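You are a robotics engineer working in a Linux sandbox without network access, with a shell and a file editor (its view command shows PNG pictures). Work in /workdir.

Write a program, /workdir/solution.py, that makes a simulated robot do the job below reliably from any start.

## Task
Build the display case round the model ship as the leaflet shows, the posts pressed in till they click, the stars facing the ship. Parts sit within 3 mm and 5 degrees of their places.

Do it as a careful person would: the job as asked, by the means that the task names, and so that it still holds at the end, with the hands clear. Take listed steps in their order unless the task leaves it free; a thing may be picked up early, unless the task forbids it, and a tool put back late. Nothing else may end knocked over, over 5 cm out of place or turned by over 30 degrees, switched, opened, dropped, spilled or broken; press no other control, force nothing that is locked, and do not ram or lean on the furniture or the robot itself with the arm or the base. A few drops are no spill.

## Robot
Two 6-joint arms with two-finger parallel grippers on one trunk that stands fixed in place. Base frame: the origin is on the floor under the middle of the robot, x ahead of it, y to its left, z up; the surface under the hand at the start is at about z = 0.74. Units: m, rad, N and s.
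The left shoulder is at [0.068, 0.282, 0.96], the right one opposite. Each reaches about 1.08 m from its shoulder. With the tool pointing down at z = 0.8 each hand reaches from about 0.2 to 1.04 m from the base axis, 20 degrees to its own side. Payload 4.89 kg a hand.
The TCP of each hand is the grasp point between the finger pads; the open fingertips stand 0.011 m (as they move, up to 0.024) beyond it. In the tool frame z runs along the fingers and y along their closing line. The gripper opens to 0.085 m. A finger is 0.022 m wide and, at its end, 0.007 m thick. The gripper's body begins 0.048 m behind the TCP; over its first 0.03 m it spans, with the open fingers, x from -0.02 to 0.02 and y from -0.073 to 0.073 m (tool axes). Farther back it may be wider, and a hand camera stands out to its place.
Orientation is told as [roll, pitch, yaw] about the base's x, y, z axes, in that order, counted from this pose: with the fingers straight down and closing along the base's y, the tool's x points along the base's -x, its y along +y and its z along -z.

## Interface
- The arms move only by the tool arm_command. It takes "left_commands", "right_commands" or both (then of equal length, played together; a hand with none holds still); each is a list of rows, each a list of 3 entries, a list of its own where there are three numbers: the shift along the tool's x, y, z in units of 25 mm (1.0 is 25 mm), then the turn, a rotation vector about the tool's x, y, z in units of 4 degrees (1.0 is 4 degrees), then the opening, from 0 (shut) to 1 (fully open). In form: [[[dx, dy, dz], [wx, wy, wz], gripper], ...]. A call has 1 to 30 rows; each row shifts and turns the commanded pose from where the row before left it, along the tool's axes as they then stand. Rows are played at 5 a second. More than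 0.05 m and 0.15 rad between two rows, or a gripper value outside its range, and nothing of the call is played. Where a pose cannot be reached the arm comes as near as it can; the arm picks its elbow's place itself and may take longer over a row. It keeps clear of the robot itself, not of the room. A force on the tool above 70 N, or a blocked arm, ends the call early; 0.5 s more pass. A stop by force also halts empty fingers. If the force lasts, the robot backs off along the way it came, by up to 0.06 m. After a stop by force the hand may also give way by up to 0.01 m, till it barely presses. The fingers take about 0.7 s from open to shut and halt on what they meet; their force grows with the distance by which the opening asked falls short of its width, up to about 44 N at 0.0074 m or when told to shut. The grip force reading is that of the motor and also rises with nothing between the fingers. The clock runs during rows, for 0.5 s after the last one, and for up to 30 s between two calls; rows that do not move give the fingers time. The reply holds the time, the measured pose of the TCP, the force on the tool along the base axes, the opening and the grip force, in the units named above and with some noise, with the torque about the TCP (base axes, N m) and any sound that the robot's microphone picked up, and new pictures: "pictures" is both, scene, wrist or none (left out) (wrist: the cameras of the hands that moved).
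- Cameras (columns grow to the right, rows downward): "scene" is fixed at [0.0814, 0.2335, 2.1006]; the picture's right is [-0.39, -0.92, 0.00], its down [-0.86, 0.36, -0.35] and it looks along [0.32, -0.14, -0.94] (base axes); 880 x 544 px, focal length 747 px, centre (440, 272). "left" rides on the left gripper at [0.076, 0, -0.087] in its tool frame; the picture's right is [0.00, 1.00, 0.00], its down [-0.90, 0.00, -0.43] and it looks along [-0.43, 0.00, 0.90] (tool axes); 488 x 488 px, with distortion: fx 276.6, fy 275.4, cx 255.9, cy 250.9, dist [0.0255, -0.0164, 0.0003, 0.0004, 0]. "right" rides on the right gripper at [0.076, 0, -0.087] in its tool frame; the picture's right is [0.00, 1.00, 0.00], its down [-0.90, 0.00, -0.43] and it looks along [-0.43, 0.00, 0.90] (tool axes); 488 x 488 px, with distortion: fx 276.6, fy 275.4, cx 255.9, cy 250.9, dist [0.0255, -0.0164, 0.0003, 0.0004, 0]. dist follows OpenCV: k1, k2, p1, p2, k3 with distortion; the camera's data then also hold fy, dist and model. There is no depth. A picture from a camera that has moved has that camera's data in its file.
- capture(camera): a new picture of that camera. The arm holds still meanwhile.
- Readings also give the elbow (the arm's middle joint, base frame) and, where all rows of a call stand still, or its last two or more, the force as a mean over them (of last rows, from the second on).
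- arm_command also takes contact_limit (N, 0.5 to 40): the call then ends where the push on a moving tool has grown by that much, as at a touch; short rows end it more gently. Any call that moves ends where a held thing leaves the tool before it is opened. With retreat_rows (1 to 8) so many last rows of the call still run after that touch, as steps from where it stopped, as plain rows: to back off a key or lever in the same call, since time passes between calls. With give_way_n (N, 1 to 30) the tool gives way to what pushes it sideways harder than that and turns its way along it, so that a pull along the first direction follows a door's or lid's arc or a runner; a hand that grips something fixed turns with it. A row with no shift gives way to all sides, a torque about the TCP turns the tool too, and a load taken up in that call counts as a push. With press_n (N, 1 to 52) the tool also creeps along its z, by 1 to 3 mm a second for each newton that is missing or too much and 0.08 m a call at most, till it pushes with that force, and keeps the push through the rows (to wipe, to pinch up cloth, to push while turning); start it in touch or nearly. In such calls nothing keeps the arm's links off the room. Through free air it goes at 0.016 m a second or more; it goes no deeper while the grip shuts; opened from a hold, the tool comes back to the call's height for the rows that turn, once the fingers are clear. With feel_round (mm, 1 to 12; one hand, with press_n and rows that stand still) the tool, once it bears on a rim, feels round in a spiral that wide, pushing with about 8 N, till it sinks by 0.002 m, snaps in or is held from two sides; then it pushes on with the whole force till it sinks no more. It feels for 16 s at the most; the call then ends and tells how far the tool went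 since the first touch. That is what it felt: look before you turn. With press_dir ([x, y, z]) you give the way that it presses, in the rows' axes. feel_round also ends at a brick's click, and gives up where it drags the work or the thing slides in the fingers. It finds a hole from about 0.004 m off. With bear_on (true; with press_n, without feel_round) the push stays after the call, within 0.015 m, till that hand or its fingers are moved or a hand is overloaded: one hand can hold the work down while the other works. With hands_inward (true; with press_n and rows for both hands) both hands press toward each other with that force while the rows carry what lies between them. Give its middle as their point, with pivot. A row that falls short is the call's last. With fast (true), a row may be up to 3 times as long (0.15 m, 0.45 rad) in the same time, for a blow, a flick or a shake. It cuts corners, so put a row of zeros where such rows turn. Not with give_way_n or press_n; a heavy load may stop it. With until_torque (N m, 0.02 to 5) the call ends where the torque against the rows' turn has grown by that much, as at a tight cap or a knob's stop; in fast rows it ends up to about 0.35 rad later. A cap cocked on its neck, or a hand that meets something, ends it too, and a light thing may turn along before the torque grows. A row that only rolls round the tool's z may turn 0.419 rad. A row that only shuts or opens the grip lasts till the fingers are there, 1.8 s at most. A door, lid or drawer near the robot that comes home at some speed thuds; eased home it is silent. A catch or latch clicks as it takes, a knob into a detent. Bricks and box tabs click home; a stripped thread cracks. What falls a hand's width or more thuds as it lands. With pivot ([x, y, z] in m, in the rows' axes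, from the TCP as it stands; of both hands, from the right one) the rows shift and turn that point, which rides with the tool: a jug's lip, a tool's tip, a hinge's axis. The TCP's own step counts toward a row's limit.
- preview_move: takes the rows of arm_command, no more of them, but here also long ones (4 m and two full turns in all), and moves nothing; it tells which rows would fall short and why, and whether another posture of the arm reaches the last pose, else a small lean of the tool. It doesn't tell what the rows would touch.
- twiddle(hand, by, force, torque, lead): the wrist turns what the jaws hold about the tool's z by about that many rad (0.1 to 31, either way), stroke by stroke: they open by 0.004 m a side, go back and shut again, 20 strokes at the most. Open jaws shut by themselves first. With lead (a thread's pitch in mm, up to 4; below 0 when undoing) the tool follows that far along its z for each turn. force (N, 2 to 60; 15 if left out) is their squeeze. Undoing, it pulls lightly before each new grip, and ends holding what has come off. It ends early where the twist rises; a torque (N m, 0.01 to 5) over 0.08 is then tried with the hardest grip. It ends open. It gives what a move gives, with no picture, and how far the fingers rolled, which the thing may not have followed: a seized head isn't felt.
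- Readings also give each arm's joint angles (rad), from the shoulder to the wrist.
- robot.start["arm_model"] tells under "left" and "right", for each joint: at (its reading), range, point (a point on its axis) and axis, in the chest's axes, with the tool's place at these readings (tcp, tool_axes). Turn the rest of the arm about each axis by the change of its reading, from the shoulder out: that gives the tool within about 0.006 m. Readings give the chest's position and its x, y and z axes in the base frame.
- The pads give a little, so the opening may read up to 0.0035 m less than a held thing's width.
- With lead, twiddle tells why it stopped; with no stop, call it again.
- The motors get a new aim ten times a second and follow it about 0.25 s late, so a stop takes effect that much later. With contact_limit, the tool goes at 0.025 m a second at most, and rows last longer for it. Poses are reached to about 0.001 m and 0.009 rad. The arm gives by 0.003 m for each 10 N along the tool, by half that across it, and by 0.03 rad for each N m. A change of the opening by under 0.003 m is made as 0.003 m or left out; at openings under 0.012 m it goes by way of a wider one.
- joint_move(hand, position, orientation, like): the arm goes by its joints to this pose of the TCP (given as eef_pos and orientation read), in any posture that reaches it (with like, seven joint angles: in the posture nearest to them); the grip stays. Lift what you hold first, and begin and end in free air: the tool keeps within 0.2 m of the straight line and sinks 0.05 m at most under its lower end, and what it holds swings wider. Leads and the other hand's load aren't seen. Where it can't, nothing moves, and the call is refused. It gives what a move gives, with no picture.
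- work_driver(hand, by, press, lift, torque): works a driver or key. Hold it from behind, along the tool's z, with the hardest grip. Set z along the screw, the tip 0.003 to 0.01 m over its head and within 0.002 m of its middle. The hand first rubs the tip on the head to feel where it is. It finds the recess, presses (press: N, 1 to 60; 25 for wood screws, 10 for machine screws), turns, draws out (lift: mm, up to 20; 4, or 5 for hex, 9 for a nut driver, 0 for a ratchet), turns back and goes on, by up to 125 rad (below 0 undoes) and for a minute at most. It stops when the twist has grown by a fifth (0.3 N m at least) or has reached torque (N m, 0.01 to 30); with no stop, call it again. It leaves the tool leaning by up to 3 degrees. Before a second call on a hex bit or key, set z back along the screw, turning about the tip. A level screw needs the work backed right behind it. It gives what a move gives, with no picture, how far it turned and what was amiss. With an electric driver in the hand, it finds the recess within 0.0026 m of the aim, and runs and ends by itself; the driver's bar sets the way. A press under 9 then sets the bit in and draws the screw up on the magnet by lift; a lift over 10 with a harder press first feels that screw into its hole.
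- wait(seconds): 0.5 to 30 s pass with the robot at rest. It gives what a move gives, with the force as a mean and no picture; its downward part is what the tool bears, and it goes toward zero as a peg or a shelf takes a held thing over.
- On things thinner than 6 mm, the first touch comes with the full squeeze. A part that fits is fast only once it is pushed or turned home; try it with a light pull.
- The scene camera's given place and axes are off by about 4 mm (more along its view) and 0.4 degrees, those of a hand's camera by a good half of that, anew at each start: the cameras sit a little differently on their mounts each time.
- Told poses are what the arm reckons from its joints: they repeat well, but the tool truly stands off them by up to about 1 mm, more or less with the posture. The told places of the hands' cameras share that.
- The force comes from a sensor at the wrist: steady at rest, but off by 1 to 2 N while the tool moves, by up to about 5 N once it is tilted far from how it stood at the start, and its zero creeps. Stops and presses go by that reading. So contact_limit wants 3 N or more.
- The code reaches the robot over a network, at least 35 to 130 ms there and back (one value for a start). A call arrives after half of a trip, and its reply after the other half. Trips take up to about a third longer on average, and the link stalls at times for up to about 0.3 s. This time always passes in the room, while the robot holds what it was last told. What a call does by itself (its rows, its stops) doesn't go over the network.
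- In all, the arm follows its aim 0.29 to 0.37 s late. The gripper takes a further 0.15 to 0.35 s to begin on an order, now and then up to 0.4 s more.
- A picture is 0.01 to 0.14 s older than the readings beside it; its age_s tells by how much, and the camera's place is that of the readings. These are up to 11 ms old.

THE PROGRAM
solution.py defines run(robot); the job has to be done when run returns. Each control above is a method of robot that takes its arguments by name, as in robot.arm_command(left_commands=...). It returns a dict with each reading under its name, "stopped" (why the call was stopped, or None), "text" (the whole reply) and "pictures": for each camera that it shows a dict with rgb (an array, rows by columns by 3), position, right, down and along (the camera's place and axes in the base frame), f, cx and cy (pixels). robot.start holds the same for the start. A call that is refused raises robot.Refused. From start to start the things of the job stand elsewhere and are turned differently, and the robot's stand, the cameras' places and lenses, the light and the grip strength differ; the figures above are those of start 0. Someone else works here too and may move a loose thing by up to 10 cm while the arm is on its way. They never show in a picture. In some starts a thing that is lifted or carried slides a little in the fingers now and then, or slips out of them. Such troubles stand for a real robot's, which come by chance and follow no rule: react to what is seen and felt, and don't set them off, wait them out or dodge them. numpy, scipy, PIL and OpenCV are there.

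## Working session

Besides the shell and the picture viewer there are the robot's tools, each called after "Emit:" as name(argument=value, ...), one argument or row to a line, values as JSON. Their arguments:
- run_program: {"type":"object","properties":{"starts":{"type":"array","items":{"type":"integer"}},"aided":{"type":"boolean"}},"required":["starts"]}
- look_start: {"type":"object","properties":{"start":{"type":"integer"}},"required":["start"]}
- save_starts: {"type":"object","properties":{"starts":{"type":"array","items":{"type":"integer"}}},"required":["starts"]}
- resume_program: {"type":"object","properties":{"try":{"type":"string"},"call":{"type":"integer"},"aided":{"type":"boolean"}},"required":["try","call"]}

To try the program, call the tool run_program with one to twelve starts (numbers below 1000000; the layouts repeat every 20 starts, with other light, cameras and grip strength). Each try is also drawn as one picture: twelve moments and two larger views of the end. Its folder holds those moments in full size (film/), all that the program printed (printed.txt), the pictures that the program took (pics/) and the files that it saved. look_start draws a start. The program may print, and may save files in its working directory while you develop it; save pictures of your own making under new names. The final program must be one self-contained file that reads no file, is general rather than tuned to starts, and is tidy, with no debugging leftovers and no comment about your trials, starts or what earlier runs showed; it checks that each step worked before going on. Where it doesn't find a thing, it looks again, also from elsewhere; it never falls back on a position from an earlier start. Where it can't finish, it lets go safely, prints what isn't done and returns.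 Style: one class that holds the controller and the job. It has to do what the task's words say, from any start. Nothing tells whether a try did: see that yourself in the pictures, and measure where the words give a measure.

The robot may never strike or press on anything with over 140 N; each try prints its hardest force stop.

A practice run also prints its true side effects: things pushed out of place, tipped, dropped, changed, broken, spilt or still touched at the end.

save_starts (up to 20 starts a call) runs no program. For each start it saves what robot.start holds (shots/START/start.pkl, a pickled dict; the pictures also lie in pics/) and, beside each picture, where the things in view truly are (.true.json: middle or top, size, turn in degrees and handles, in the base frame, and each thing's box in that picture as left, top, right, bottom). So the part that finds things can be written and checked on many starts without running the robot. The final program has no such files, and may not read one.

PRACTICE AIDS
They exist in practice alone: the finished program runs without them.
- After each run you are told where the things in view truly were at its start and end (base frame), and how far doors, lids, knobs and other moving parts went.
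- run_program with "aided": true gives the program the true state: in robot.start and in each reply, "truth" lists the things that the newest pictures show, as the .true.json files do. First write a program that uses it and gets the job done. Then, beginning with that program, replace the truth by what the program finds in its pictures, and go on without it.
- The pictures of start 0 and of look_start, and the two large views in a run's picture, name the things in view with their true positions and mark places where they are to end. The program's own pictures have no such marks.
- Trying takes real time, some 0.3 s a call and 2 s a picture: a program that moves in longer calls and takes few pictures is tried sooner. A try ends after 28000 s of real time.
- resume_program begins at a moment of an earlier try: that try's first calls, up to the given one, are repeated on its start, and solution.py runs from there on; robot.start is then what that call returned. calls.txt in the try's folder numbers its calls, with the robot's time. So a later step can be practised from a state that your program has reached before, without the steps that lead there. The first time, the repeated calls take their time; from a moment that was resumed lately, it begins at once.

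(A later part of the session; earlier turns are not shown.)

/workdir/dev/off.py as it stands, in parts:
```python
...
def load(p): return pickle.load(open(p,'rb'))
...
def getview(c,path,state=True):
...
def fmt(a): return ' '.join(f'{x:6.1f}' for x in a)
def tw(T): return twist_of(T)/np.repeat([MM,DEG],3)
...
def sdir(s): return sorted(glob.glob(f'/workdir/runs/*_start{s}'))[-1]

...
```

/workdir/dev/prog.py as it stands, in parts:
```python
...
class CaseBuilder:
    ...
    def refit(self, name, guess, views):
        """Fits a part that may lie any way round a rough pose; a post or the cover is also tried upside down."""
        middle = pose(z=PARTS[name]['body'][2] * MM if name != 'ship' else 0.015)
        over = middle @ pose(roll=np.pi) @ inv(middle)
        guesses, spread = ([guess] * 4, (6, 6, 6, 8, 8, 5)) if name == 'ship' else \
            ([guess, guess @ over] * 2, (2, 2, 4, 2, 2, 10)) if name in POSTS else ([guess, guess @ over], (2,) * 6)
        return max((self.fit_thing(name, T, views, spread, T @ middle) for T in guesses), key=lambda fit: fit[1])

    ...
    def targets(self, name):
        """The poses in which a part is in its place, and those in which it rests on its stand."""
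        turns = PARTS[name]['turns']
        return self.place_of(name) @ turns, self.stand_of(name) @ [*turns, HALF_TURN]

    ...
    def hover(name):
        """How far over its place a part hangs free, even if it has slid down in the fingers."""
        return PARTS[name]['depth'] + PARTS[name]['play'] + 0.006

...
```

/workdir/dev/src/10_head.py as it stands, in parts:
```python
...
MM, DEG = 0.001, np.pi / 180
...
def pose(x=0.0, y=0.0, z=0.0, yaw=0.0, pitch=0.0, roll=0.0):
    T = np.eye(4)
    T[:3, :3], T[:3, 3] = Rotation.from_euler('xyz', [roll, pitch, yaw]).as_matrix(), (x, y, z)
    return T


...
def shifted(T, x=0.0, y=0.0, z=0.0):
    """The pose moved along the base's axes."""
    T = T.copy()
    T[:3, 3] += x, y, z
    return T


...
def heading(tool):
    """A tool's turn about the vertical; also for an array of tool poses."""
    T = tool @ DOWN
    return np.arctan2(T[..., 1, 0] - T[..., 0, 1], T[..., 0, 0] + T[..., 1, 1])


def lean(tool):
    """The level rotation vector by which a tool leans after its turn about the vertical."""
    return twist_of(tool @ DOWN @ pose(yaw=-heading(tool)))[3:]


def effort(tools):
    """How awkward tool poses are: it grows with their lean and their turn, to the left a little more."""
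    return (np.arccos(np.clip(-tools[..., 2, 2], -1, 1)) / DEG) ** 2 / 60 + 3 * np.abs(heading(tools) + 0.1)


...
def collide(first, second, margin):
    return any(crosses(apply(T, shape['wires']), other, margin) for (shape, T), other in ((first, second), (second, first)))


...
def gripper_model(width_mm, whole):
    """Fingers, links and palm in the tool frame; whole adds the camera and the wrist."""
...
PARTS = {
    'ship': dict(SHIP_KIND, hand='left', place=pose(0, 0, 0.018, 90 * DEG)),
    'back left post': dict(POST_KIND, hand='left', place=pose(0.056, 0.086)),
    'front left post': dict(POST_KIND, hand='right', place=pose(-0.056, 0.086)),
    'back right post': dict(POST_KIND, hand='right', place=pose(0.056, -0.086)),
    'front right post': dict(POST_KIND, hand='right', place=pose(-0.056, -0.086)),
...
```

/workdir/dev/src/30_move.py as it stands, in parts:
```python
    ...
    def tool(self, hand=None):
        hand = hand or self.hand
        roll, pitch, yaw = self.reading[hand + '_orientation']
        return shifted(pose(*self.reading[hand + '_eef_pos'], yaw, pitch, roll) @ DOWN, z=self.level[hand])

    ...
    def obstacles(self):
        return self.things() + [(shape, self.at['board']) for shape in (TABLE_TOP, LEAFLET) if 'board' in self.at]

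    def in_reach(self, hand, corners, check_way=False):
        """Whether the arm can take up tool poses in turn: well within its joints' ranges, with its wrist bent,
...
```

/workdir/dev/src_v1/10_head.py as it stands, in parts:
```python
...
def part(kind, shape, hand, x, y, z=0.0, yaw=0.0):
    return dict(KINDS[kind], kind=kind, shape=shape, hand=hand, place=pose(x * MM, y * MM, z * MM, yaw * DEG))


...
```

Emit:
run_program(
  starts=[140,141,142,143,146,147,149,150,153,154],
  aided=true,
)

```text
start 140: the program ran to its end; ended at 1002 s after 394 calls; force stops 0; side effects: none; picture: runs/016_start140/film.png
truly, at the start (base frame, m): model ship middle [0.506, 0.368, 0.764], turned -177.0 degrees; short clear panel middle [0.553, 0.225, 0.794], turned -90.0 degrees; short clear panel middle [0.603, 0.225, 0.794], turned -90.0 degrees; long clear panel middle [0.653, 0.225, 0.794], turned -90.0 degrees; starry panel middle [0.703, 0.225, 0.794], turned -90.0 degrees; clear cover middle [0.678, -0.25, 0.772], turned -90.0 degrees; corner post middle [0.528, -0.165, 0.808], turned -90.0 degrees; corner post middle [0.528, -0.225, 0.808], turned -90.0 degrees; corner post middle [0.528, -0.285, 0.808], turned -90.0 degrees; corner post middle [0.528, -0.345, 0.808], turned -90.0 degrees; black plinth middle [0.623, 0.0, 0.774], turned -90.0 degrees; project board middle [0.628, 0.0, 0.756], turned -90.0 degrees; leaflet middle [0.883, 0.0, 0.873], turned -90.0 degrees
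truly, at the end (base frame, m): model ship middle [0.623, -0.008, 0.806], turned -90.0 degrees; short clear panel middle [0.553, 0.225, 0.794], turned -90.0 degrees; short clear panel middle [0.603, 0.225, 0.794], turned -90.0 degrees; long clear panel middle [0.653, 0.225, 0.794], turned -90.0 degrees; starry panel middle [0.703, 0.225, 0.794], turned -90.0 degrees; clear cover middle [0.678, -0.25, 0.772], turned -90.0 degrees; corner post middle [0.526, -0.092, 0.757], turned -159.0 degrees; corner post middle [0.528, -0.225, 0.808], turned -90.0 degrees; corner post middle [0.528, -0.285, 0.808], turned -90.0 degrees; corner post middle [0.528, -0.345, 0.808], turned -90.0 degrees
108 s: the ship was dropped (forced)
227 s: the back left post was dropped (forced)
284 s: the back left post lies where no hand can take it
343 s: the back left post lies where no hand can take it
401 s: the back left post lies where no hand can take it
460 s: the back left post lies where no hand can take it
520 s: the back left post lies where no hand can take it
580 s: the back left post lies where no hand can take it
639 s: the back left post lies where no hand can take it
699 s: the back left post lies where no hand can take it
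758 s: the back left post lies where no hand can take it
817 s: the back left post lies where no hand can take it
876 s: the back left post lies where no hand can take it
935 s: the back left post lies where no hand can take it
994 s: the back left post lies where no hand can take it
1000 s: the arm fell short
Not done: back left post, front left post, back right post, front right post, starry panel, right panel, left panel, front panel, cover

start 141: the program ran to its end; ended at 921 s after 405 calls; force stops 0; side effects: none; picture: runs/016_start141/film.png
truly, at the start (base frame, m): model ship middle [0.663, 0.347, 0.764], turned 82.0 degrees; short clear panel middle [0.703, 0.225, 0.794], turned -90.0 degrees; short clear panel middle [0.753, 0.225, 0.794], turned -90.0 degrees; long clear panel middle [0.803, 0.225, 0.794], turned -90.0 degrees; starry panel middle [0.853, 0.225, 0.794], turned -90.0 degrees; clear cover middle [0.828, -0.25, 0.772], turned -90.0 degrees; corner post middle [0.678, -0.165, 0.808], turned -90.0 degrees; corner post middle [0.678, -0.225, 0.808], turned -90.0 degrees; corner post middle [0.678, -0.285, 0.808], turned -90.0 degrees; corner post middle [0.678, -0.345, 0.808], turned -90.0 degrees; black plinth middle [0.773, 0.0, 0.774], turned -90.0 degrees; project board middle [0.778, 0.0, 0.756], turned -90.0 degrees
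truly, at the end (base frame, m): model ship middle [0.772, -0.009, 0.806], turned -91.0 degrees; short clear panel middle [0.703, 0.225, 0.794], turned -90.0 degrees; short clear panel middle [0.753, 0.225, 0.794], turned -90.0 degrees; long clear panel middle [0.803, 0.225, 0.794], turned -90.0 degrees; starry panel middle [0.853, 0.225, 0.794], turned -90.0 degrees; clear cover middle [0.828, -0.25, 0.772], turned -90.0 degrees; corner post middle [0.828, 0.085, 0.817], turned -90.0 degrees; corner post middle [0.716, 0.086, 0.817], turned 90.0 degrees; corner post middle [0.827, -0.087, 0.817], turned -90.0 degrees; corner post middle [0.715, -0.086, 0.817], turned 179.0 degrees
118 s: the ship was dropped (forced)
290 s: the front left post was dropped (forced)
348 s: no clear way
348 s: no clear way
348 s: no clear way
348 s: no clear way
386 s: the front left post did not go in
466 s: the back right post was dropped (forced)
568 s: the front right post was dropped (forced)
623 s: the front right post lies where no hand can take it
702 s: the front right post slipped out of the fingers
784 s: the front right post slipped out of the fingers
874 s: the front right post did not go in
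The display case is built.

start 142: the program ran to its end; ended at 1196 s after 524 calls; force stops 0; side effects: none; picture: runs/016_start142/film.png
truly, at the start (base frame, m): model ship middle [0.513, 0.022, 0.755], turned 159.0 degrees; short clear panel middle [0.653, 0.225, 0.794], turned -90.0 degrees; short clear panel middle [0.703, 0.225, 0.794], turned -90.0 degrees; long clear panel middle [0.753, 0.225, 0.794], turned -90.0 degrees; starry panel middle [0.803, 0.225, 0.794], turned -90.0 degrees; clear cover middle [0.778, -0.25, 0.772], turned -90.0 degrees; corner post middle [0.628, -0.165, 0.808], turned -90.0 degrees; corner post middle [0.628, -0.225, 0.808], turned -90.0 degrees; corner post middle [0.628, -0.285, 0.808], turned -90.0 degrees; corner post middle [0.628, -0.345, 0.808], turned -90.0 degrees; black plinth middle [0.723, 0.0, 0.774], turned -90.0 degrees; project board middle [0.728, 0.0, 0.756], turned -90.0 degrees
truly, at the end (base frame, m): model ship middle [0.723, -0.008, 0.806], turned -91.0 degrees; short clear panel middle [0.653, 0.225, 0.794], turned -90.0 degrees; short clear panel middle [0.703, 0.225, 0.794], turned -90.0 degrees; long clear panel middle [0.753, 0.225, 0.794], turned -90.0 degrees; starry panel middle [0.803, 0.225, 0.794], turned -90.0 degrees; clear cover middle [0.778, -0.25, 0.772], turned -90.0 degrees; corner post middle [0.78, 0.086, 0.817], turned 0.0 degrees; corner post middle [0.668, 0.087, 0.817], turned 0.0 degrees; corner post middle [0.779, -0.086, 0.817], turned -90.0 degrees; corner post middle [0.647, -0.137, 0.757], turned -153.0 degrees
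140 s: the back left post was dropped (forced)
229 s: the back left post did not go in
287 s: the front left post was dropped (forced)
371 s: the front left post did not go in
460 s: the front right post was dropped (forced)
514 s: the front right post lies where no hand can take it
570 s: the front right post lies where no hand can take it
627 s: the front right post lies where no hand can take it
683 s: the front right post lies where no hand can take it
740 s: the front right post lies where no hand can take it
796 s: the front right post lies where no hand can take it
853 s: the front right post lies where no hand can take it
909 s: the front right post lies where no hand can take it
965 s: the front right post lies where no hand can take it
1020 s: the front right post lies where no hand can take it
1076 s: the front right post lies where no hand can take it
1132 s: the front right post lies where no hand can take it
1188 s: the front right post lies where no hand can take it
1194 s: the arm fell short
Not done: front right post, starry panel, right panel, left panel, front panel, cover

start 143: the program ran to its end; ended at 1119 s after 475 calls; force stops 0; side effects: none; picture: runs/016_start143/film.png
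truly, at the start (base frame, m): model ship middle [0.631, 0.439, 0.761], turned 156.0 degrees; short clear panel middle [0.553, 0.225, 0.794], turned -90.0 degrees; short clear panel middle [0.603, 0.225, 0.794], turned -90.0 degrees; long clear panel middle [0.653, 0.225, 0.794], turned -90.0 degrees; starry panel middle [0.703, 0.225, 0.794], turned -90.0 degrees; clear cover middle [0.678, -0.25, 0.772], turned -90.0 degrees; corner post middle [0.528, -0.165, 0.808], turned -90.0 degrees; corner post middle [0.528, -0.225, 0.808], turned -90.0 degrees; corner post middle [0.528, -0.285, 0.808], turned -90.0 degrees; corner post middle [0.528, -0.345, 0.808], turned -90.0 degrees; black plinth middle [0.623, 0.0, 0.774], turned -90.0 degrees; project board middle [0.628, 0.0, 0.756], turned -90.0 degrees
truly, at the end (base frame, m): model ship middle [0.623, -0.008, 0.806], turned -92.0 degrees; short clear panel middle [0.553, 0.225, 0.794], turned -90.0 degrees; short clear panel middle [0.603, 0.225, 0.794], turned -90.0 degrees; long clear panel middle [0.653, 0.225, 0.794], turned -90.0 degrees; starry panel middle [0.703, 0.225, 0.794], turned -90.0 degrees; clear cover middle [0.678, -0.25, 0.772], turned -90.0 degrees; corner post middle [0.68, 0.085, 0.817], turned 178.0 degrees; corner post middle [0.565, 0.086, 0.82], turned 178.0 degrees; corner post middle [0.528, -0.285, 0.808], turned -90.0 degrees; corner post middle [0.528, -0.345, 0.808], turned -90.0 degrees
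138 s: the back left post was dropped (forced)
191 s: the back left post lies where no hand can take it
329 s: the front left post was dropped (forced)
382 s: the front left post lies where no hand can take it
449 s: the front left post is not where it was
507 s: the front left post lies where no hand can take it
564 s: the front left post lies where no hand can take it
670 s: the front left post was felt 14 mm off its height
724 s: the front left post lies where no hand can take it
780 s: the front left post lies where no hand can take it
836 s: the front left post lies where no hand can take it
892 s: the front left post lies where no hand can take it
947 s: the front left post lies where no hand can take it
1003 s: the front left post lies where no hand can take it
1058 s: the front left post lies where no hand can take it
1112 s: the front left post lies where no hand can take it
1118 s: the arm fell short
Not done: front left post, back right post, front right post, starry panel, right panel, left panel, front panel, cover

start 146: the program ran to its end; ended at 947 s after 389 calls; force stops 0; side effects: none; picture: runs/016_start146/film.png
truly, at the start (base frame, m): model ship middle [0.628, 0.311, 0.764], turned 152.0 degrees; short clear panel middle [0.703, 0.225, 0.794], turned -90.0 degrees; short clear panel middle [0.753, 0.225, 0.794], turned -90.0 degrees; long clear panel middle [0.803, 0.225, 0.794], turned -90.0 degrees; starry panel middle [0.853, 0.225, 0.794], turned -90.0 degrees; clear cover middle [0.828, -0.25, 0.772], turned -90.0 degrees; corner post middle [0.678, -0.165, 0.808], turned -90.0 degrees; corner post middle [0.678, -0.225, 0.808], turned -90.0 degrees; corner post middle [0.678, -0.285, 0.808], turned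 -90.0 degrees; corner post middle [0.678, -0.345, 0.808], turned -90.0 degrees; black plinth middle [0.773, 0.0, 0.774], turned -90.0 degrees; project board middle [0.778, 0.0, 0.756], turned -90.0 degrees
truly, at the end (base frame, m): model ship middle [0.773, -0.008, 0.806], turned -90.0 degrees; short clear panel middle [0.703, 0.225, 0.794], turned -90.0 degrees; short clear panel middle [0.753, 0.225, 0.794], turned -90.0 degrees; long clear panel middle [0.803, 0.225, 0.794], turned -90.0 degrees; starry panel middle [0.853, 0.225, 0.794], turned -90.0 degrees; clear cover middle [0.828, -0.25, 0.772], turned -90.0 degrees; corner post middle [0.828, 0.085, 0.82], turned -2.0 degrees; corner post middle [0.678, -0.225, 0.808], turned -90.0 degrees; corner post middle [0.678, -0.285, 0.808], turned -90.0 degrees; corner post middle [0.678, -0.345, 0.808], turned -90.0 degrees
146 s: the back left post was dropped (forced)
202 s: the back left post lies where no hand can take it
260 s: the back left post lies where no hand can take it
318 s: the back left post lies where no hand can take it
376 s: the back left post lies where no hand can take it
434 s: the back left post lies where no hand can take it
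549 s: the back left post was felt 14 mm off its height
603 s: the back left post lies where no hand can take it
660 s: the back left post lies where no hand can take it
716 s: the back left post lies where no hand can take it
772 s: the back left post lies where no hand can take it
828 s: the back left post lies where no hand can take it
884 s: the back left post lies where no hand can take it
940 s: the back left post lies where no hand can take it
945 s: the arm fell short
Not done: back left post, front left post, back right post, front right post, starry panel, right panel, left panel, front panel, cover

start 147: the program ran to its end; ended at 615 s after 300 calls; force stops 0; side effects: none; picture: runs/016_start147/film.png
truly, at the start (base frame, m): model ship middle [0.622, 0.092, 0.764], turned -134.0 degrees; short clear panel middle [0.703, 0.225, 0.794], turned -90.0 degrees; short clear panel middle [0.753, 0.225, 0.794], turned -90.0 degrees; long clear panel middle [0.803, 0.225, 0.794], turned -90.0 degrees; starry panel middle [0.853, 0.225, 0.794], turned -90.0 degrees; clear cover middle [0.828, -0.25, 0.772], turned -90.0 degrees; corner post middle [0.678, -0.165, 0.808], turned -90.0 degrees; corner post middle [0.678, -0.225, 0.808], turned -90.0 degrees; corner post middle [0.678, -0.285, 0.808], turned -90.0 degrees; corner post middle [0.678, -0.345, 0.808], turned -90.0 degrees; black plinth middle [0.773, 0.0, 0.774], turned -90.0 degrees; project board middle [0.778, 0.0, 0.756], turned -90.0 degrees
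truly, at the end (base frame, m): model ship middle [0.774, -0.008, 0.806], turned -91.0 degrees; short clear panel middle [0.703, 0.225, 0.794], turned -90.0 degrees; short clear panel middle [0.753, 0.225, 0.794], turned -90.0 degrees; long clear panel middle [0.803, 0.225, 0.794], turned -90.0 degrees; starry panel middle [0.853, 0.225, 0.794], turned -90.0 degrees; clear cover middle [0.828, -0.25, 0.772], turned -90.0 degrees; corner post middle [0.831, 0.086, 0.817], turned -90.0 degrees; corner post middle [0.719, 0.086, 0.817], turned -1.0 degrees; corner post middle [0.83, -0.086, 0.817], turned -90.0 degrees; corner post middle [0.718, -0.086, 0.817], turned 179.0 degrees
99 s: the ship was dropped (forced)
254 s: the front left post was dropped (forced)
389 s: the back right post was dropped (forced)
503 s: the front right post was dropped (forced)
The display case is built.

start 149: the program ran to its end; ended at 1139 s after 475 calls; force stops 0; side effects: none; picture: runs/016_start149/film.png
truly, at the start (base frame, m): model ship middle [0.698, 0.379, 0.764], turned -13.0 degrees; short clear panel middle [0.703, 0.225, 0.794], turned -90.0 degrees; short clear panel middle [0.753, 0.225, 0.794], turned -90.0 degrees; long clear panel middle [0.803, 0.225, 0.794], turned -90.0 degrees; starry panel middle [0.853, 0.225, 0.794], turned -90.0 degrees; clear cover middle [0.828, -0.25, 0.772], turned -90.0 degrees; corner post middle [0.678, -0.165, 0.808], turned -90.0 degrees; corner post middle [0.678, -0.225, 0.808], turned -90.0 degrees; corner post middle [0.678, -0.285, 0.808], turned -90.0 degrees; corner post middle [0.678, -0.345, 0.808], turned -90.0 degrees; black plinth middle [0.773, 0.0, 0.774], turned -90.0 degrees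; project board middle [0.778, 0.0, 0.756], turned -90.0 degrees
truly, at the end (base frame, m): model ship middle [0.773, -0.007, 0.806], turned -90.0 degrees; short clear panel middle [0.703, 0.226, 0.794], turned -90.0 degrees; short clear panel middle [0.753, 0.225, 0.794], turned -90.0 degrees; long clear panel middle [0.803, 0.225, 0.794], turned -90.0 degrees; starry panel middle [0.853, 0.225, 0.794], turned -90.0 degrees; clear cover middle [0.828, -0.25, 0.772], turned -90.0 degrees; corner post middle [0.829, 0.087, 0.817], turned -90.0 degrees; corner post middle [0.673, 0.073, 0.757], turned 148.0 degrees; corner post middle [0.678, -0.285, 0.808], turned -90.0 degrees; corner post middle [0.678, -0.345, 0.808], turned -90.0 degrees
107 s: the ship was dropped (forced)
224 s: the back left post was dropped (forced)
308 s: the back left post did not go in
386 s: the front left post was dropped (forced)
453 s: the front left post slipped out of the fingers
512 s: the front left post lies where no hand can take it
569 s: the front left post lies where no hand can take it
625 s: the front left post lies where no hand can take it
682 s: the front left post lies where no hand can take it
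738 s: the front left post lies where no hand can take it
794 s: the front left post lies where no hand can take it
850 s: the front left post lies where no hand can take it
905 s: the front left post lies where no hand can take it
961 s: the front left post lies where no hand can take it
1018 s: the front left post lies where no hand can take it
1074 s: the front left post lies where no hand can take it
1131 s: the front left post lies where no hand can take it
1137 s: the arm fell short
Not done: front left post, back right post, front right post, starry panel, right panel, left panel, front panel, cover

start 150: the program ran to its end; ended at 910 s after 427 calls; force stops 0; side effects: none; picture: runs/016_start150/film.png
truly, at the start (base frame, m): model ship middle [0.71, 0.365, 0.764], turned 161.0 degrees; short clear panel middle [0.703, 0.225, 0.794], turned -90.0 degrees; short clear panel middle [0.753, 0.225, 0.794], turned -90.0 degrees; long clear panel middle [0.803, 0.225, 0.794], turned -90.0 degrees; starry panel middle [0.853, 0.225, 0.794], turned -90.0 degrees; clear cover middle [0.828, -0.25, 0.772], turned -90.0 degrees; corner post middle [0.678, -0.165, 0.808], turned -90.0 degrees; corner post middle [0.678, -0.225, 0.808], turned -90.0 degrees; corner post middle [0.678, -0.285, 0.808], turned -90.0 degrees; corner post middle [0.678, -0.345, 0.808], turned -90.0 degrees; black plinth middle [0.773, 0.0, 0.774], turned -90.0 degrees; project board middle [0.778, 0.0, 0.756], turned -90.0 degrees
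truly, at the end (base frame, m): model ship middle [0.774, -0.008, 0.806], turned -90.0 degrees; short clear panel middle [0.703, 0.225, 0.794], turned -90.0 degrees; short clear panel middle [0.753, 0.225, 0.794], turned -90.0 degrees; long clear panel middle [0.803, 0.225, 0.794], turned -90.0 degrees; starry panel middle [0.853, 0.225, 0.794], turned -90.0 degrees; clear cover middle [0.827, -0.238, 0.772], turned -78.0 degrees; corner post middle [0.83, 0.086, 0.817], turned -91.0 degrees; corner post middle [0.718, 0.086, 0.817], turned -91.0 degrees; corner post middle [0.829, -0.086, 0.817], turned 89.0 degrees; corner post middle [0.717, -0.086, 0.817], turned -180.0 degrees
104 s: the ship was dropped (forced)
282 s: the front left post was dropped (forced)
376 s: the front left post did not go in
436 s: the back right post was dropped (forced)
490 s: the back right post lies where no hand can take it
548 s: the back right post lies where no hand can take it
681 s: the front right post was dropped (forced)
778 s: the front right post was set down for a new grip
The display case is built.

start 153: the program ran to its end; ended at 757 s after 341 calls; force stops 0; side effects: none; picture: runs/016_start153/film.png
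truly, at the start (base frame, m): model ship middle [0.681, 0.351, 0.764], turned -119.0 degrees; short clear panel middle [0.703, 0.225, 0.794], turned -90.0 degrees; short clear panel middle [0.753, 0.225, 0.794], turned -90.0 degrees; long clear panel middle [0.803, 0.225, 0.794], turned -90.0 degrees; starry panel middle [0.853, 0.225, 0.794], turned -90.0 degrees; clear cover middle [0.828, -0.25, 0.772], turned -90.0 degrees; corner post middle [0.678, -0.165, 0.808], turned -90.0 degrees; corner post middle [0.678, -0.225, 0.808], turned -90.0 degrees; corner post middle [0.678, -0.285, 0.808], turned -90.0 degrees; corner post middle [0.678, -0.345, 0.808], turned -90.0 degrees; black plinth middle [0.773, 0.0, 0.774], turned -90.0 degrees; project board middle [0.778, 0.0, 0.756], turned -90.0 degrees; leaflet middle [1.033, 0.0, 0.873], turned -90.0 degrees
truly, at the end (base frame, m): model ship middle [0.776, -0.007, 0.806], turned -92.0 degrees; short clear panel middle [0.703, 0.225, 0.794], turned -90.0 degrees; short clear panel middle [0.753, 0.225, 0.794], turned -90.0 degrees; long clear panel middle [0.803, 0.225, 0.794], turned -90.0 degrees; starry panel middle [0.853, 0.225, 0.794], turned -90.0 degrees; clear cover middle [0.831, -0.257, 0.772], turned -85.0 degrees; corner post middle [0.833, 0.086, 0.817], turned -91.0 degrees; corner post middle [0.721, 0.088, 0.817], turned -1.0 degrees; corner post middle [0.83, -0.086, 0.817], turned -92.0 degrees; corner post middle [0.718, -0.084, 0.817], turned -1.0 degrees
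110 s: the ship was dropped (forced)
305 s: the front left post was dropped (forced)
398 s: the front left post did not go in
458 s: the back right post was dropped (forced)
550 s: the back right post did not go in
608 s: the front right post was dropped (forced)
696 s: the front right post did not go in
The display case is built.

start 154: the program ran to its end; ended at 899 s after 357 calls; force stops 0; side effects: none; picture: runs/016_start154/film.png
truly, at the start (base frame, m): model ship middle [0.444, 0.24, 0.761], turned 119.0 degrees; short clear panel middle [0.553, 0.225, 0.794], turned -90.0 degrees; short clear panel middle [0.603, 0.225, 0.794], turned -90.0 degrees; long clear panel middle [0.653, 0.225, 0.794], turned -90.0 degrees; starry panel middle [0.703, 0.225, 0.794], turned -90.0 degrees; clear cover middle [0.678, -0.25, 0.772], turned -90.0 degrees; corner post middle [0.528, -0.165, 0.808], turned -90.0 degrees; corner post middle [0.528, -0.225, 0.808], turned -90.0 degrees; corner post middle [0.528, -0.285, 0.808], turned -90.0 degrees; corner post middle [0.528, -0.345, 0.808], turned -90.0 degrees; black plinth middle [0.623, 0.0, 0.774], turned -90.0 degrees; project board middle [0.628, 0.0, 0.756], turned -90.0 degrees
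truly, at the end (base frame, m): model ship middle [0.623, -0.008, 0.806], turned -90.0 degrees; short clear panel middle [0.553, 0.225, 0.794], turned -90.0 degrees; short clear panel middle [0.603, 0.225, 0.794], turned -90.0 degrees; long clear panel middle [0.653, 0.225, 0.794], turned -90.0 degrees; starry panel middle [0.703, 0.225, 0.794], turned -90.0 degrees; clear cover middle [0.678, -0.25, 0.772], turned -90.0 degrees; corner post middle [0.572, -0.039, 0.781], turned -171.0 degrees; corner post middle [0.528, -0.225, 0.808], turned -90.0 degrees; corner post middle [0.528, -0.285, 0.808], turned -90.0 degrees; corner post middle [0.528, -0.345, 0.808], turned -90.0 degrees
106 s: the ship was dropped (forced)
222 s: the back left post was dropped (forced)
271 s: the back left post lies where no hand can take it
326 s: the back left post lies where no hand can take it
376 s: the back left post lies where no hand can take it
425 s: the back left post lies where no hand can take it
473 s: the back left post lies where no hand can take it
521 s: the back left post lies where no hand can take it
571 s: the back left post lies where no hand can take it
627 s: the back left post lies where no hand can take it
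686 s: the back left post lies where no hand can take it
737 s: the back left post lies where no hand can take it
786 s: the back left post lies where no hand can take it
834 s: the back left post lies where no hand can take it
891 s: the back left post lies where no hand can take it
898 s: the arm fell short
Not done: back left post, front left post, back right post, front right post, starry panel, right panel, left panel, front panel, cover
```

```bash
cd /workdir/runs; for s in 140 142 143 146 149 154 150 141; do echo "--- $s"; grep -E "FOUND .*post" 016_start$s/log.txt | cut -c1-170 | head -4; done; tail -3 016_start140/log.txt; tail -4 016_start140/calls.txt | cut -c1-300
```

```text
--- 140
 283.7 c128 v42 FOUND back left post q 0.90 4 views, on board [-98.2 -134.9 8.2 -66.0 -71.1 -64.1] err [-0.1 0.0 -0.4] yaw -5.4 tilt 90.2/90
 343.2 c150 v52 FOUND back left post q 0.90 4 views, on board [-98.2 -134.6 8.2 4.4 -124.2 -123.5] err [-0.1 0.3 -0.4] yaw -15.4 tilt 90.3/90
 401.0 c172 v62 FOUND back left post q 0.87 4 views, on board [-98.1 -134.9 8.4 5.1 -124.1 -123.9] err [-0.1 0.1 -0.0] yaw -15.3 tilt 90.0/90
 460.5 c194 v72 FOUND back left post q 0.86 4 views, on board [-97.5 -134.8 8.2 9.3 -126.0 -125.7] err [0.6 0.2 -0.4] yaw -15.4 tilt 90.3/90
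--- 142
 194.4 c95 v30 FOUND back left post q 0.80 4 views, on board [98.2 64.9 32.6 -120.7 19.5 121.5] err [-1.1 -1.7 0.1] yaw 1.9 tilt 90.1/90
 340.9 c166 v45 FOUND front left post q 0.84 4 views, on board [-138.5 -75.9 9.1 -66.0 39.4 -79.0] err [1.1 -1.3 -0.1] yaw 7.8 tilt 69.8/70
 513.7 c258 v63 FOUND front right post q 0.77 4 views, on board [-58.9 -174.8 7.8 -42.2 -85.3 -56.1] err [0.9 0.2 -0.7] yaw -0.3 tilt 90.1/90
 570.1 c280 v73 FOUND front right post q 0.79 4 views, on board [-59.2 -174.6 8.3 -85.7 -28.8 13.9] err [0.7 0.5 -0.3] yaw 0.2 tilt 90.2/90
--- 143
 191.3 c89 v30 FOUND back left post q 0.61 4 views, on board [97.8 99.0 7.5 65.5 -81.0 93.4] err [3.5 0.1 0.7] yaw 1.1 tilt 88.7/90
 246.7 c111 v40 FOUND back left post q 0.77 4 views, on board [94.7 98.3 7.9 -9.6 121.1 -120.5] err [0.8 -0.6 -0.0] yaw 4.7 tilt 90.1/90
 381.8 c177 v54 FOUND front left post q 0.49 4 views, on board [-100.7 -146.4 5.1 -68.6 65.8 62.7] err [-6.4 1.3 -9.1] yaw 10.5 tilt 88.8/98
 437.8 c199 v64 FOUND front left post q 0.48 4 views, on board [-95.4 -58.5 5.4 74.4 64.3 -68.2] err [-6.7 1.4 -10.1] yaw 5.8 tilt 90.5/98
--- 146
 201.6 c96 v30 FOUND back left post q 0.91 4 views, on board [72.2 58.3 27.6 70.6 93.6 78.5] err [0.1 -0.7 -1.3] yaw 19.2 tilt 103.1/103
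 260.1 c118 v40 FOUND back left post q 0.90 4 views, on board [72.3 58.5 27.5 70.7 93.5 78.6] err [0.1 -0.5 -1.4] yaw 19.2 tilt 103.2/103
 318.0 c140 v50 FOUND back left post q 0.89 4 views, on board [72.3 58.4 27.4 -14.2 102.8 18.2] err [0.1 -0.6 -1.5] yaw -0.4 tilt 103.2/103
 376.3 c162 v60 FOUND back left post q 0.91 4 views, on board [72.2 58.3 27.6 -128.9 -18.2 -100.6] err [-0.0 -0.7 -1.4] yaw 1.4 tilt 103.3/103
--- 149
 277.9 c130 v42 FOUND back left post q 0.79 4 views, on board [-121.7 -102.2 10.7 -77.6 2.9 -54.5] err [1.5 -1.0 0.7] yaw -2.1 tilt 74.1/74
 434.3 c198 v55 FOUND front left post q 0.74 2 views, on board [-74.5 164.4 9.6 40.9 -86.0 56.2] err [3.1 1.9 1.1] yaw 0.5 tilt 90.2/90
 512.4 c231 v66 FOUND front left post q 0.84 4 views, on board [-127.9 36.3 8.3 -88.7 21.3 -28.6] err [0.7 -0.1 0.3] yaw 0.3 tilt 90.0/90
 568.7 c253 v76 FOUND front left post q 0.81 4 views, on board [-127.9 36.2 7.8 -90.5 -55.4 -95.3] err [0.6 -0.2 0.1] yaw 4.8 tilt 89.6/90
--- 154
 270.9 c123 v40 FOUND back left post q 0.90 2 views, on board [-50.2 -81.7 32.5 1.1 -119.4 -118.2] err [-1.3 0.8 -0.1] yaw -0.1 tilt 90.0/90
 325.9 c145 v50 FOUND back left post q 0.90 4 views, on board [-48.7 -81.7 31.8 13.9 -124.2 -124.5] err [0.3 0.8 -1.0] yaw -0.2 tilt 90.2/90
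 376.3 c163 v58 FOUND back left post q 0.85 2 views, on board [-50.1 -82.1 32.5 0.6 -119.3 -117.8] err [-1.2 0.5 -0.3] yaw -0.1 tilt 90.0/90
 424.7 c181 v66 FOUND back left post q 0.86 2 views, on board [-50.0 -81.9 32.6 -72.3 71.1 81.6] err [-1.0 0.6 0.0] yaw -0.8 tilt 89.9/90
--- 150
 336.3 c162 v45 FOUND front left post q 0.82 4 views, on board [-81.9 -174.3 32.0 -104.7 -13.1 21.1] err [-0.2 0.4 0.3] yaw 20.2 tilt 104.6/105
 489.6 c239 v60 FOUND back right post q 0.88 4 views, on board [-30.8 -226.3 8.6 4.7 -124.7 -124.3] err [0.2 0.8 -0.2] yaw -0.0 tilt 90.2/90
 547.7 c261 v70 FOUND back right post q 0.81 4 views, on board [-30.4 -226.5 8.3 7.5 -125.5 -125.6] err [0.6 0.7 -0.3] yaw 0.1 tilt 90.1/90
 605.4 c283 v80 FOUND back right post q 0.82 4 views, on board [-30.1 -226.6 8.1 10.0 -126.2 -127.2] err [0.9 0.6 -0.3] yaw -0.0 tilt 89.7/90
--- 141
 347.5 c154 v45 FOUND front left post q 0.83 4 views, on board [-149.2 -8.7 7.5 27.3 107.0 104.5] err [1.6 -1.1 -0.6] yaw -0.2 tilt 89.6/90
 522.4 c231 v60 FOUND back right post q 0.83 4 views, on board [48.1 -88.2 24.6 -0.1 0.1 -1.7] err [0.3 -0.8 -0.8] yaw -0.6 tilt 0.1/0
 623.2 c278 v72 FOUND front right post q 0.74 4 views, on board [-44.7 -145.9 7.3 60.6 -79.0 -75.2] err [-0.7 -0.9 -1.1] yaw 0.5 tilt 90.0/90
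 681.8 c300 v82 FOUND front right post q 0.73 4 views, on board [-44.4 -146.4 7.6 -78.4 -57.0 65.5] err [-0.3 -1.3 -0.8] yaw 0.5 tilt 89.9/90
 994.1 c392 v162 == fetch back left post
 994.1 c392 v162 !! the back left post lies where no hand can take it
1000.5 c393 v162 !! the arm fell short
391 993.0 s arm_command
392 994.1 s arm_command
393 1000.5 s arm_command
394 1002.1 s arm_command
```

```bash
cd /workdir/dev; cat > pl.py <<'EOF'
from off import *
import collections, time
def restore(run,n,cls=CaseBuilder):
    d=load(f'{run}/v{n:03d}.pkl'); s=int(run.rsplit('start',1)[1])
    class R: start=load(f'/workdir/shots/{s%20}/start.pkl')
    c=cls(R); c.reading=d['reading']
    for k in ('mount','at','held','grasp','hand','lost','home','done','stand','level','aim','opening','tries'): setattr(c,k,d[k])
    return c,d
def why(c,hand,name,tool,backs):
    tools=[tool,*(tool@pose(*b) for b in [(0,0,-.02),(0,0,-.05),*backs])]
    names=[*c.at,'table','leaflet']
    g=gripper_model(round(PARTS[name]['opening']/MM),True)
    for i,t in enumerate(tools):
        hit=[n for n,o in zip(names,c.obstacles()) if collide((g,t),o,.5*MM)]
        if hit: return f'hit{i}:'+hit[0]
    return 'ok' if c.in_reach(hand,[tool,shifted(tool,z=c.hover(name)),*tools[2:]]) else 'reach'
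def refound(c,run,n,name):
    views=[getview(c,f'{run}/v{k:03d}.pkl',False) for k in range(n-3,n+1)]
    c.at[name]=c.refit(name,c.at[name],views)[0]
if __name__=='__main__':
  for s,n,name in [(140,42,'back left post'),(142,63,'front right post'),(146,30,'back left post'),(149,66,'front left post'),(154,50,'back left post')]:
    run=sdir(s); c,d=restore(run,n); refound(c,run,n,name); part=PARTS[name]; costs,hs=part['holds']; both=c.targets(name); hand=part['hand']
    print('---',s,fmt(tw(inv(c.at['board'])@c.at[name])[:3]),'axis',np.round(c.at[name][:3,2],2))
    for k,(cost,h) in enumerate(zip(costs,hs)):
        for turn in part['turns']:
            t=c.at[name]@turn@h
            if effort(t)<65 and k<39 and k//13!=1:
                w=why(c,hand,name,t,part['looks'])
                print(k,'pitch',(k%13)*15-90,'lean %.0f'%(norm(lean(t))/DEG),'yaw %.0f'%(heading(t)/DEG),w,*([[why(c,hand,name,T@h,()) for T in tg[:4]] for tg in both] if w=='ok' else ()))
EOF
python3 pl.py
```

```text
--- 140  -98.2 -134.9    8.2 axis [-0.1  1.  -0. ]
0 pitch -90 lean 1 yaw 96 hit0:plinth
1 pitch -75 lean 15 yaw 96 hit0:plinth
2 pitch -60 lean 30 yaw 96 hit0:plinth
3 pitch -45 lean 45 yaw 96 hit0:plinth
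8 pitch 30 lean 60 yaw -84 hit0:board
9 pitch 45 lean 45 yaw -84 hit0:board
10 pitch 60 lean 30 yaw -84 hit0:plinth
11 pitch 75 lean 15 yaw -84 hit0:plinth
12 pitch 90 lean 1 yaw -84 hit0:plinth
26 pitch -90 lean 1 yaw 96 hit0:plinth
27 pitch -75 lean 15 yaw 96 hit0:plinth
28 pitch -60 lean 30 yaw 96 hit0:plinth
29 pitch -45 lean 45 yaw 96 hit0:plinth
34 pitch 30 lean 60 yaw -84 hit0:board
35 pitch 45 lean 45 yaw -84 hit0:plinth
36 pitch 60 lean 30 yaw -84 hit0:plinth
37 pitch 75 lean 15 yaw -84 hit0:plinth
38 pitch 90 lean 1 yaw -84 hit0:plinth
--- 142  -59.6 -175.0    7.6 axis [-0.46  0.89  0.  ]
0 pitch -90 lean 5 yaw 117 hit0:plinth
1 pitch -75 lean 16 yaw 116 hit0:plinth
2 pitch -60 lean 30 yaw 116 hit0:plinth
3 pitch -45 lean 45 yaw 115 hit0:plinth
8 pitch 30 lean 60 yaw -66 hit0:board
9 pitch 45 lean 45 yaw -65 hit0:board
10 pitch 60 lean 30 yaw -64 hit0:plinth
11 pitch 75 lean 16 yaw -64 hit0:plinth
12 pitch 90 lean 5 yaw -63 hit0:plinth
26 pitch -90 lean 5 yaw 117 hit0:plinth
27 pitch -75 lean 16 yaw 116 hit0:plinth
28 pitch -60 lean 30 yaw 116 hit0:plinth
29 pitch -45 lean 45 yaw 115 hit0:plinth
34 pitch 30 lean 60 yaw -66 hit0:board
35 pitch 45 lean 45 yaw -65 hit0:plinth
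36 pitch 60 lean 30 yaw -64 hit0:plinth
37 pitch 75 lean 16 yaw -64 hit0:plinth
38 pitch 90 lean 5 yaw -63 hit0:plinth
--- 146   72.3   58.3   27.6 axis [ 0.91  0.34 -0.23]
0 pitch -90 lean 14 yaw 20 hit0:leaflet
1 pitch -75 lean 28 yaw 20 hit0:leaflet
2 pitch -60 lean 43 yaw 21 hit0:leaflet
3 pitch -45 lean 58 yaw 22 hit0:leaflet
9 pitch 45 lean 58 yaw -158 hit0:table
10 pitch 60 lean 43 yaw -159 hit0:leaflet
11 pitch 75 lean 28 yaw -160 hit0:leaflet
12 pitch 90 lean 14 yaw -160 hit0:leaflet
26 pitch -90 lean 14 yaw 20 hit0:leaflet
27 pitch -75 lean 28 yaw 20 hit0:leaflet
28 pitch -60 lean 43 yaw 21 hit0:leaflet
29 pitch -45 lean 58 yaw 22 hit0:leaflet
35 pitch 45 lean 58 yaw -158 hit0:table
36 pitch 60 lean 43 yaw -159 hit0:leaflet
37 pitch 75 lean 28 yaw -160 hit0:leaflet
38 pitch 90 lean 14 yaw -160 hit0:leaflet
--- 149 -127.9   36.3    8.3 axis [0.53 0.85 0.  ]
0 pitch -90 lean 5 yaw 58 hit0:plinth
1 pitch -75 lean 16 yaw 58 hit0:plinth
2 pitch -60 lean 30 yaw 57 hit0:plinth
3 pitch -45 lean 45 yaw 56 hit0:plinth
4 pitch -30 lean 60 yaw 56 hit0:board
9 pitch 45 lean 45 yaw -124 hit0:board
10 pitch 60 lean 30 yaw -123 hit0:plinth
11 pitch 75 lean 16 yaw -122 hit0:plinth
12 pitch 90 lean 5 yaw -122 hit0:plinth
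26 pitch -90 lean 5 yaw 58 hit0:plinth
27 pitch -75 lean 16 yaw 58 hit0:plinth
28 pitch -60 lean 30 yaw 57 hit0:plinth
29 pitch -45 lean 45 yaw 56 hit0:plinth
30 pitch -30 lean 60 yaw 56 hit0:board
35 pitch 45 lean 45 yaw -124 hit0:board
36 pitch 60 lean 30 yaw -123 hit0:plinth
37 pitch 75 lean 16 yaw -122 hit0:plinth
38 pitch 90 lean 5 yaw -122 hit0:plinth
--- 154  -48.7  -81.7   31.8 axis [-0.15  0.99 -0.  ]
0 pitch -90 lean 4 yaw 99 hit0:ship
1 pitch -75 lean 16 yaw 98 hit0:ship
2 pitch -60 lean 30 yaw 98 hit0:plinth
3 pitch -45 lean 45 yaw 97 hit0:plinth
8 pitch 30 lean 60 yaw -83 hit0:plinth
9 pitch 45 lean 45 yaw -83 hit0:plinth
10 pitch 60 lean 30 yaw -82 hit0:plinth
11 pitch 75 lean 16 yaw -82 hit0:ship
12 pitch 90 lean 4 yaw -81 hit0:ship
26 pitch -90 lean 4 yaw 99 hit0:ship
27 pitch -75 lean 16 yaw 98 hit0:ship
28 pitch -60 lean 30 yaw 98 hit0:ship
29 pitch -45 lean 45 yaw 97 hit0:ship
34 pitch 30 lean 60 yaw -83 hit0:plinth
35 pitch 45 lean 45 yaw -83 hit0:ship
36 pitch 60 lean 30 yaw -82 hit0:ship
37 pitch 75 lean 16 yaw -82 hit0:ship
38 pitch 90 lean 4 yaw -81 hit0:ship
```

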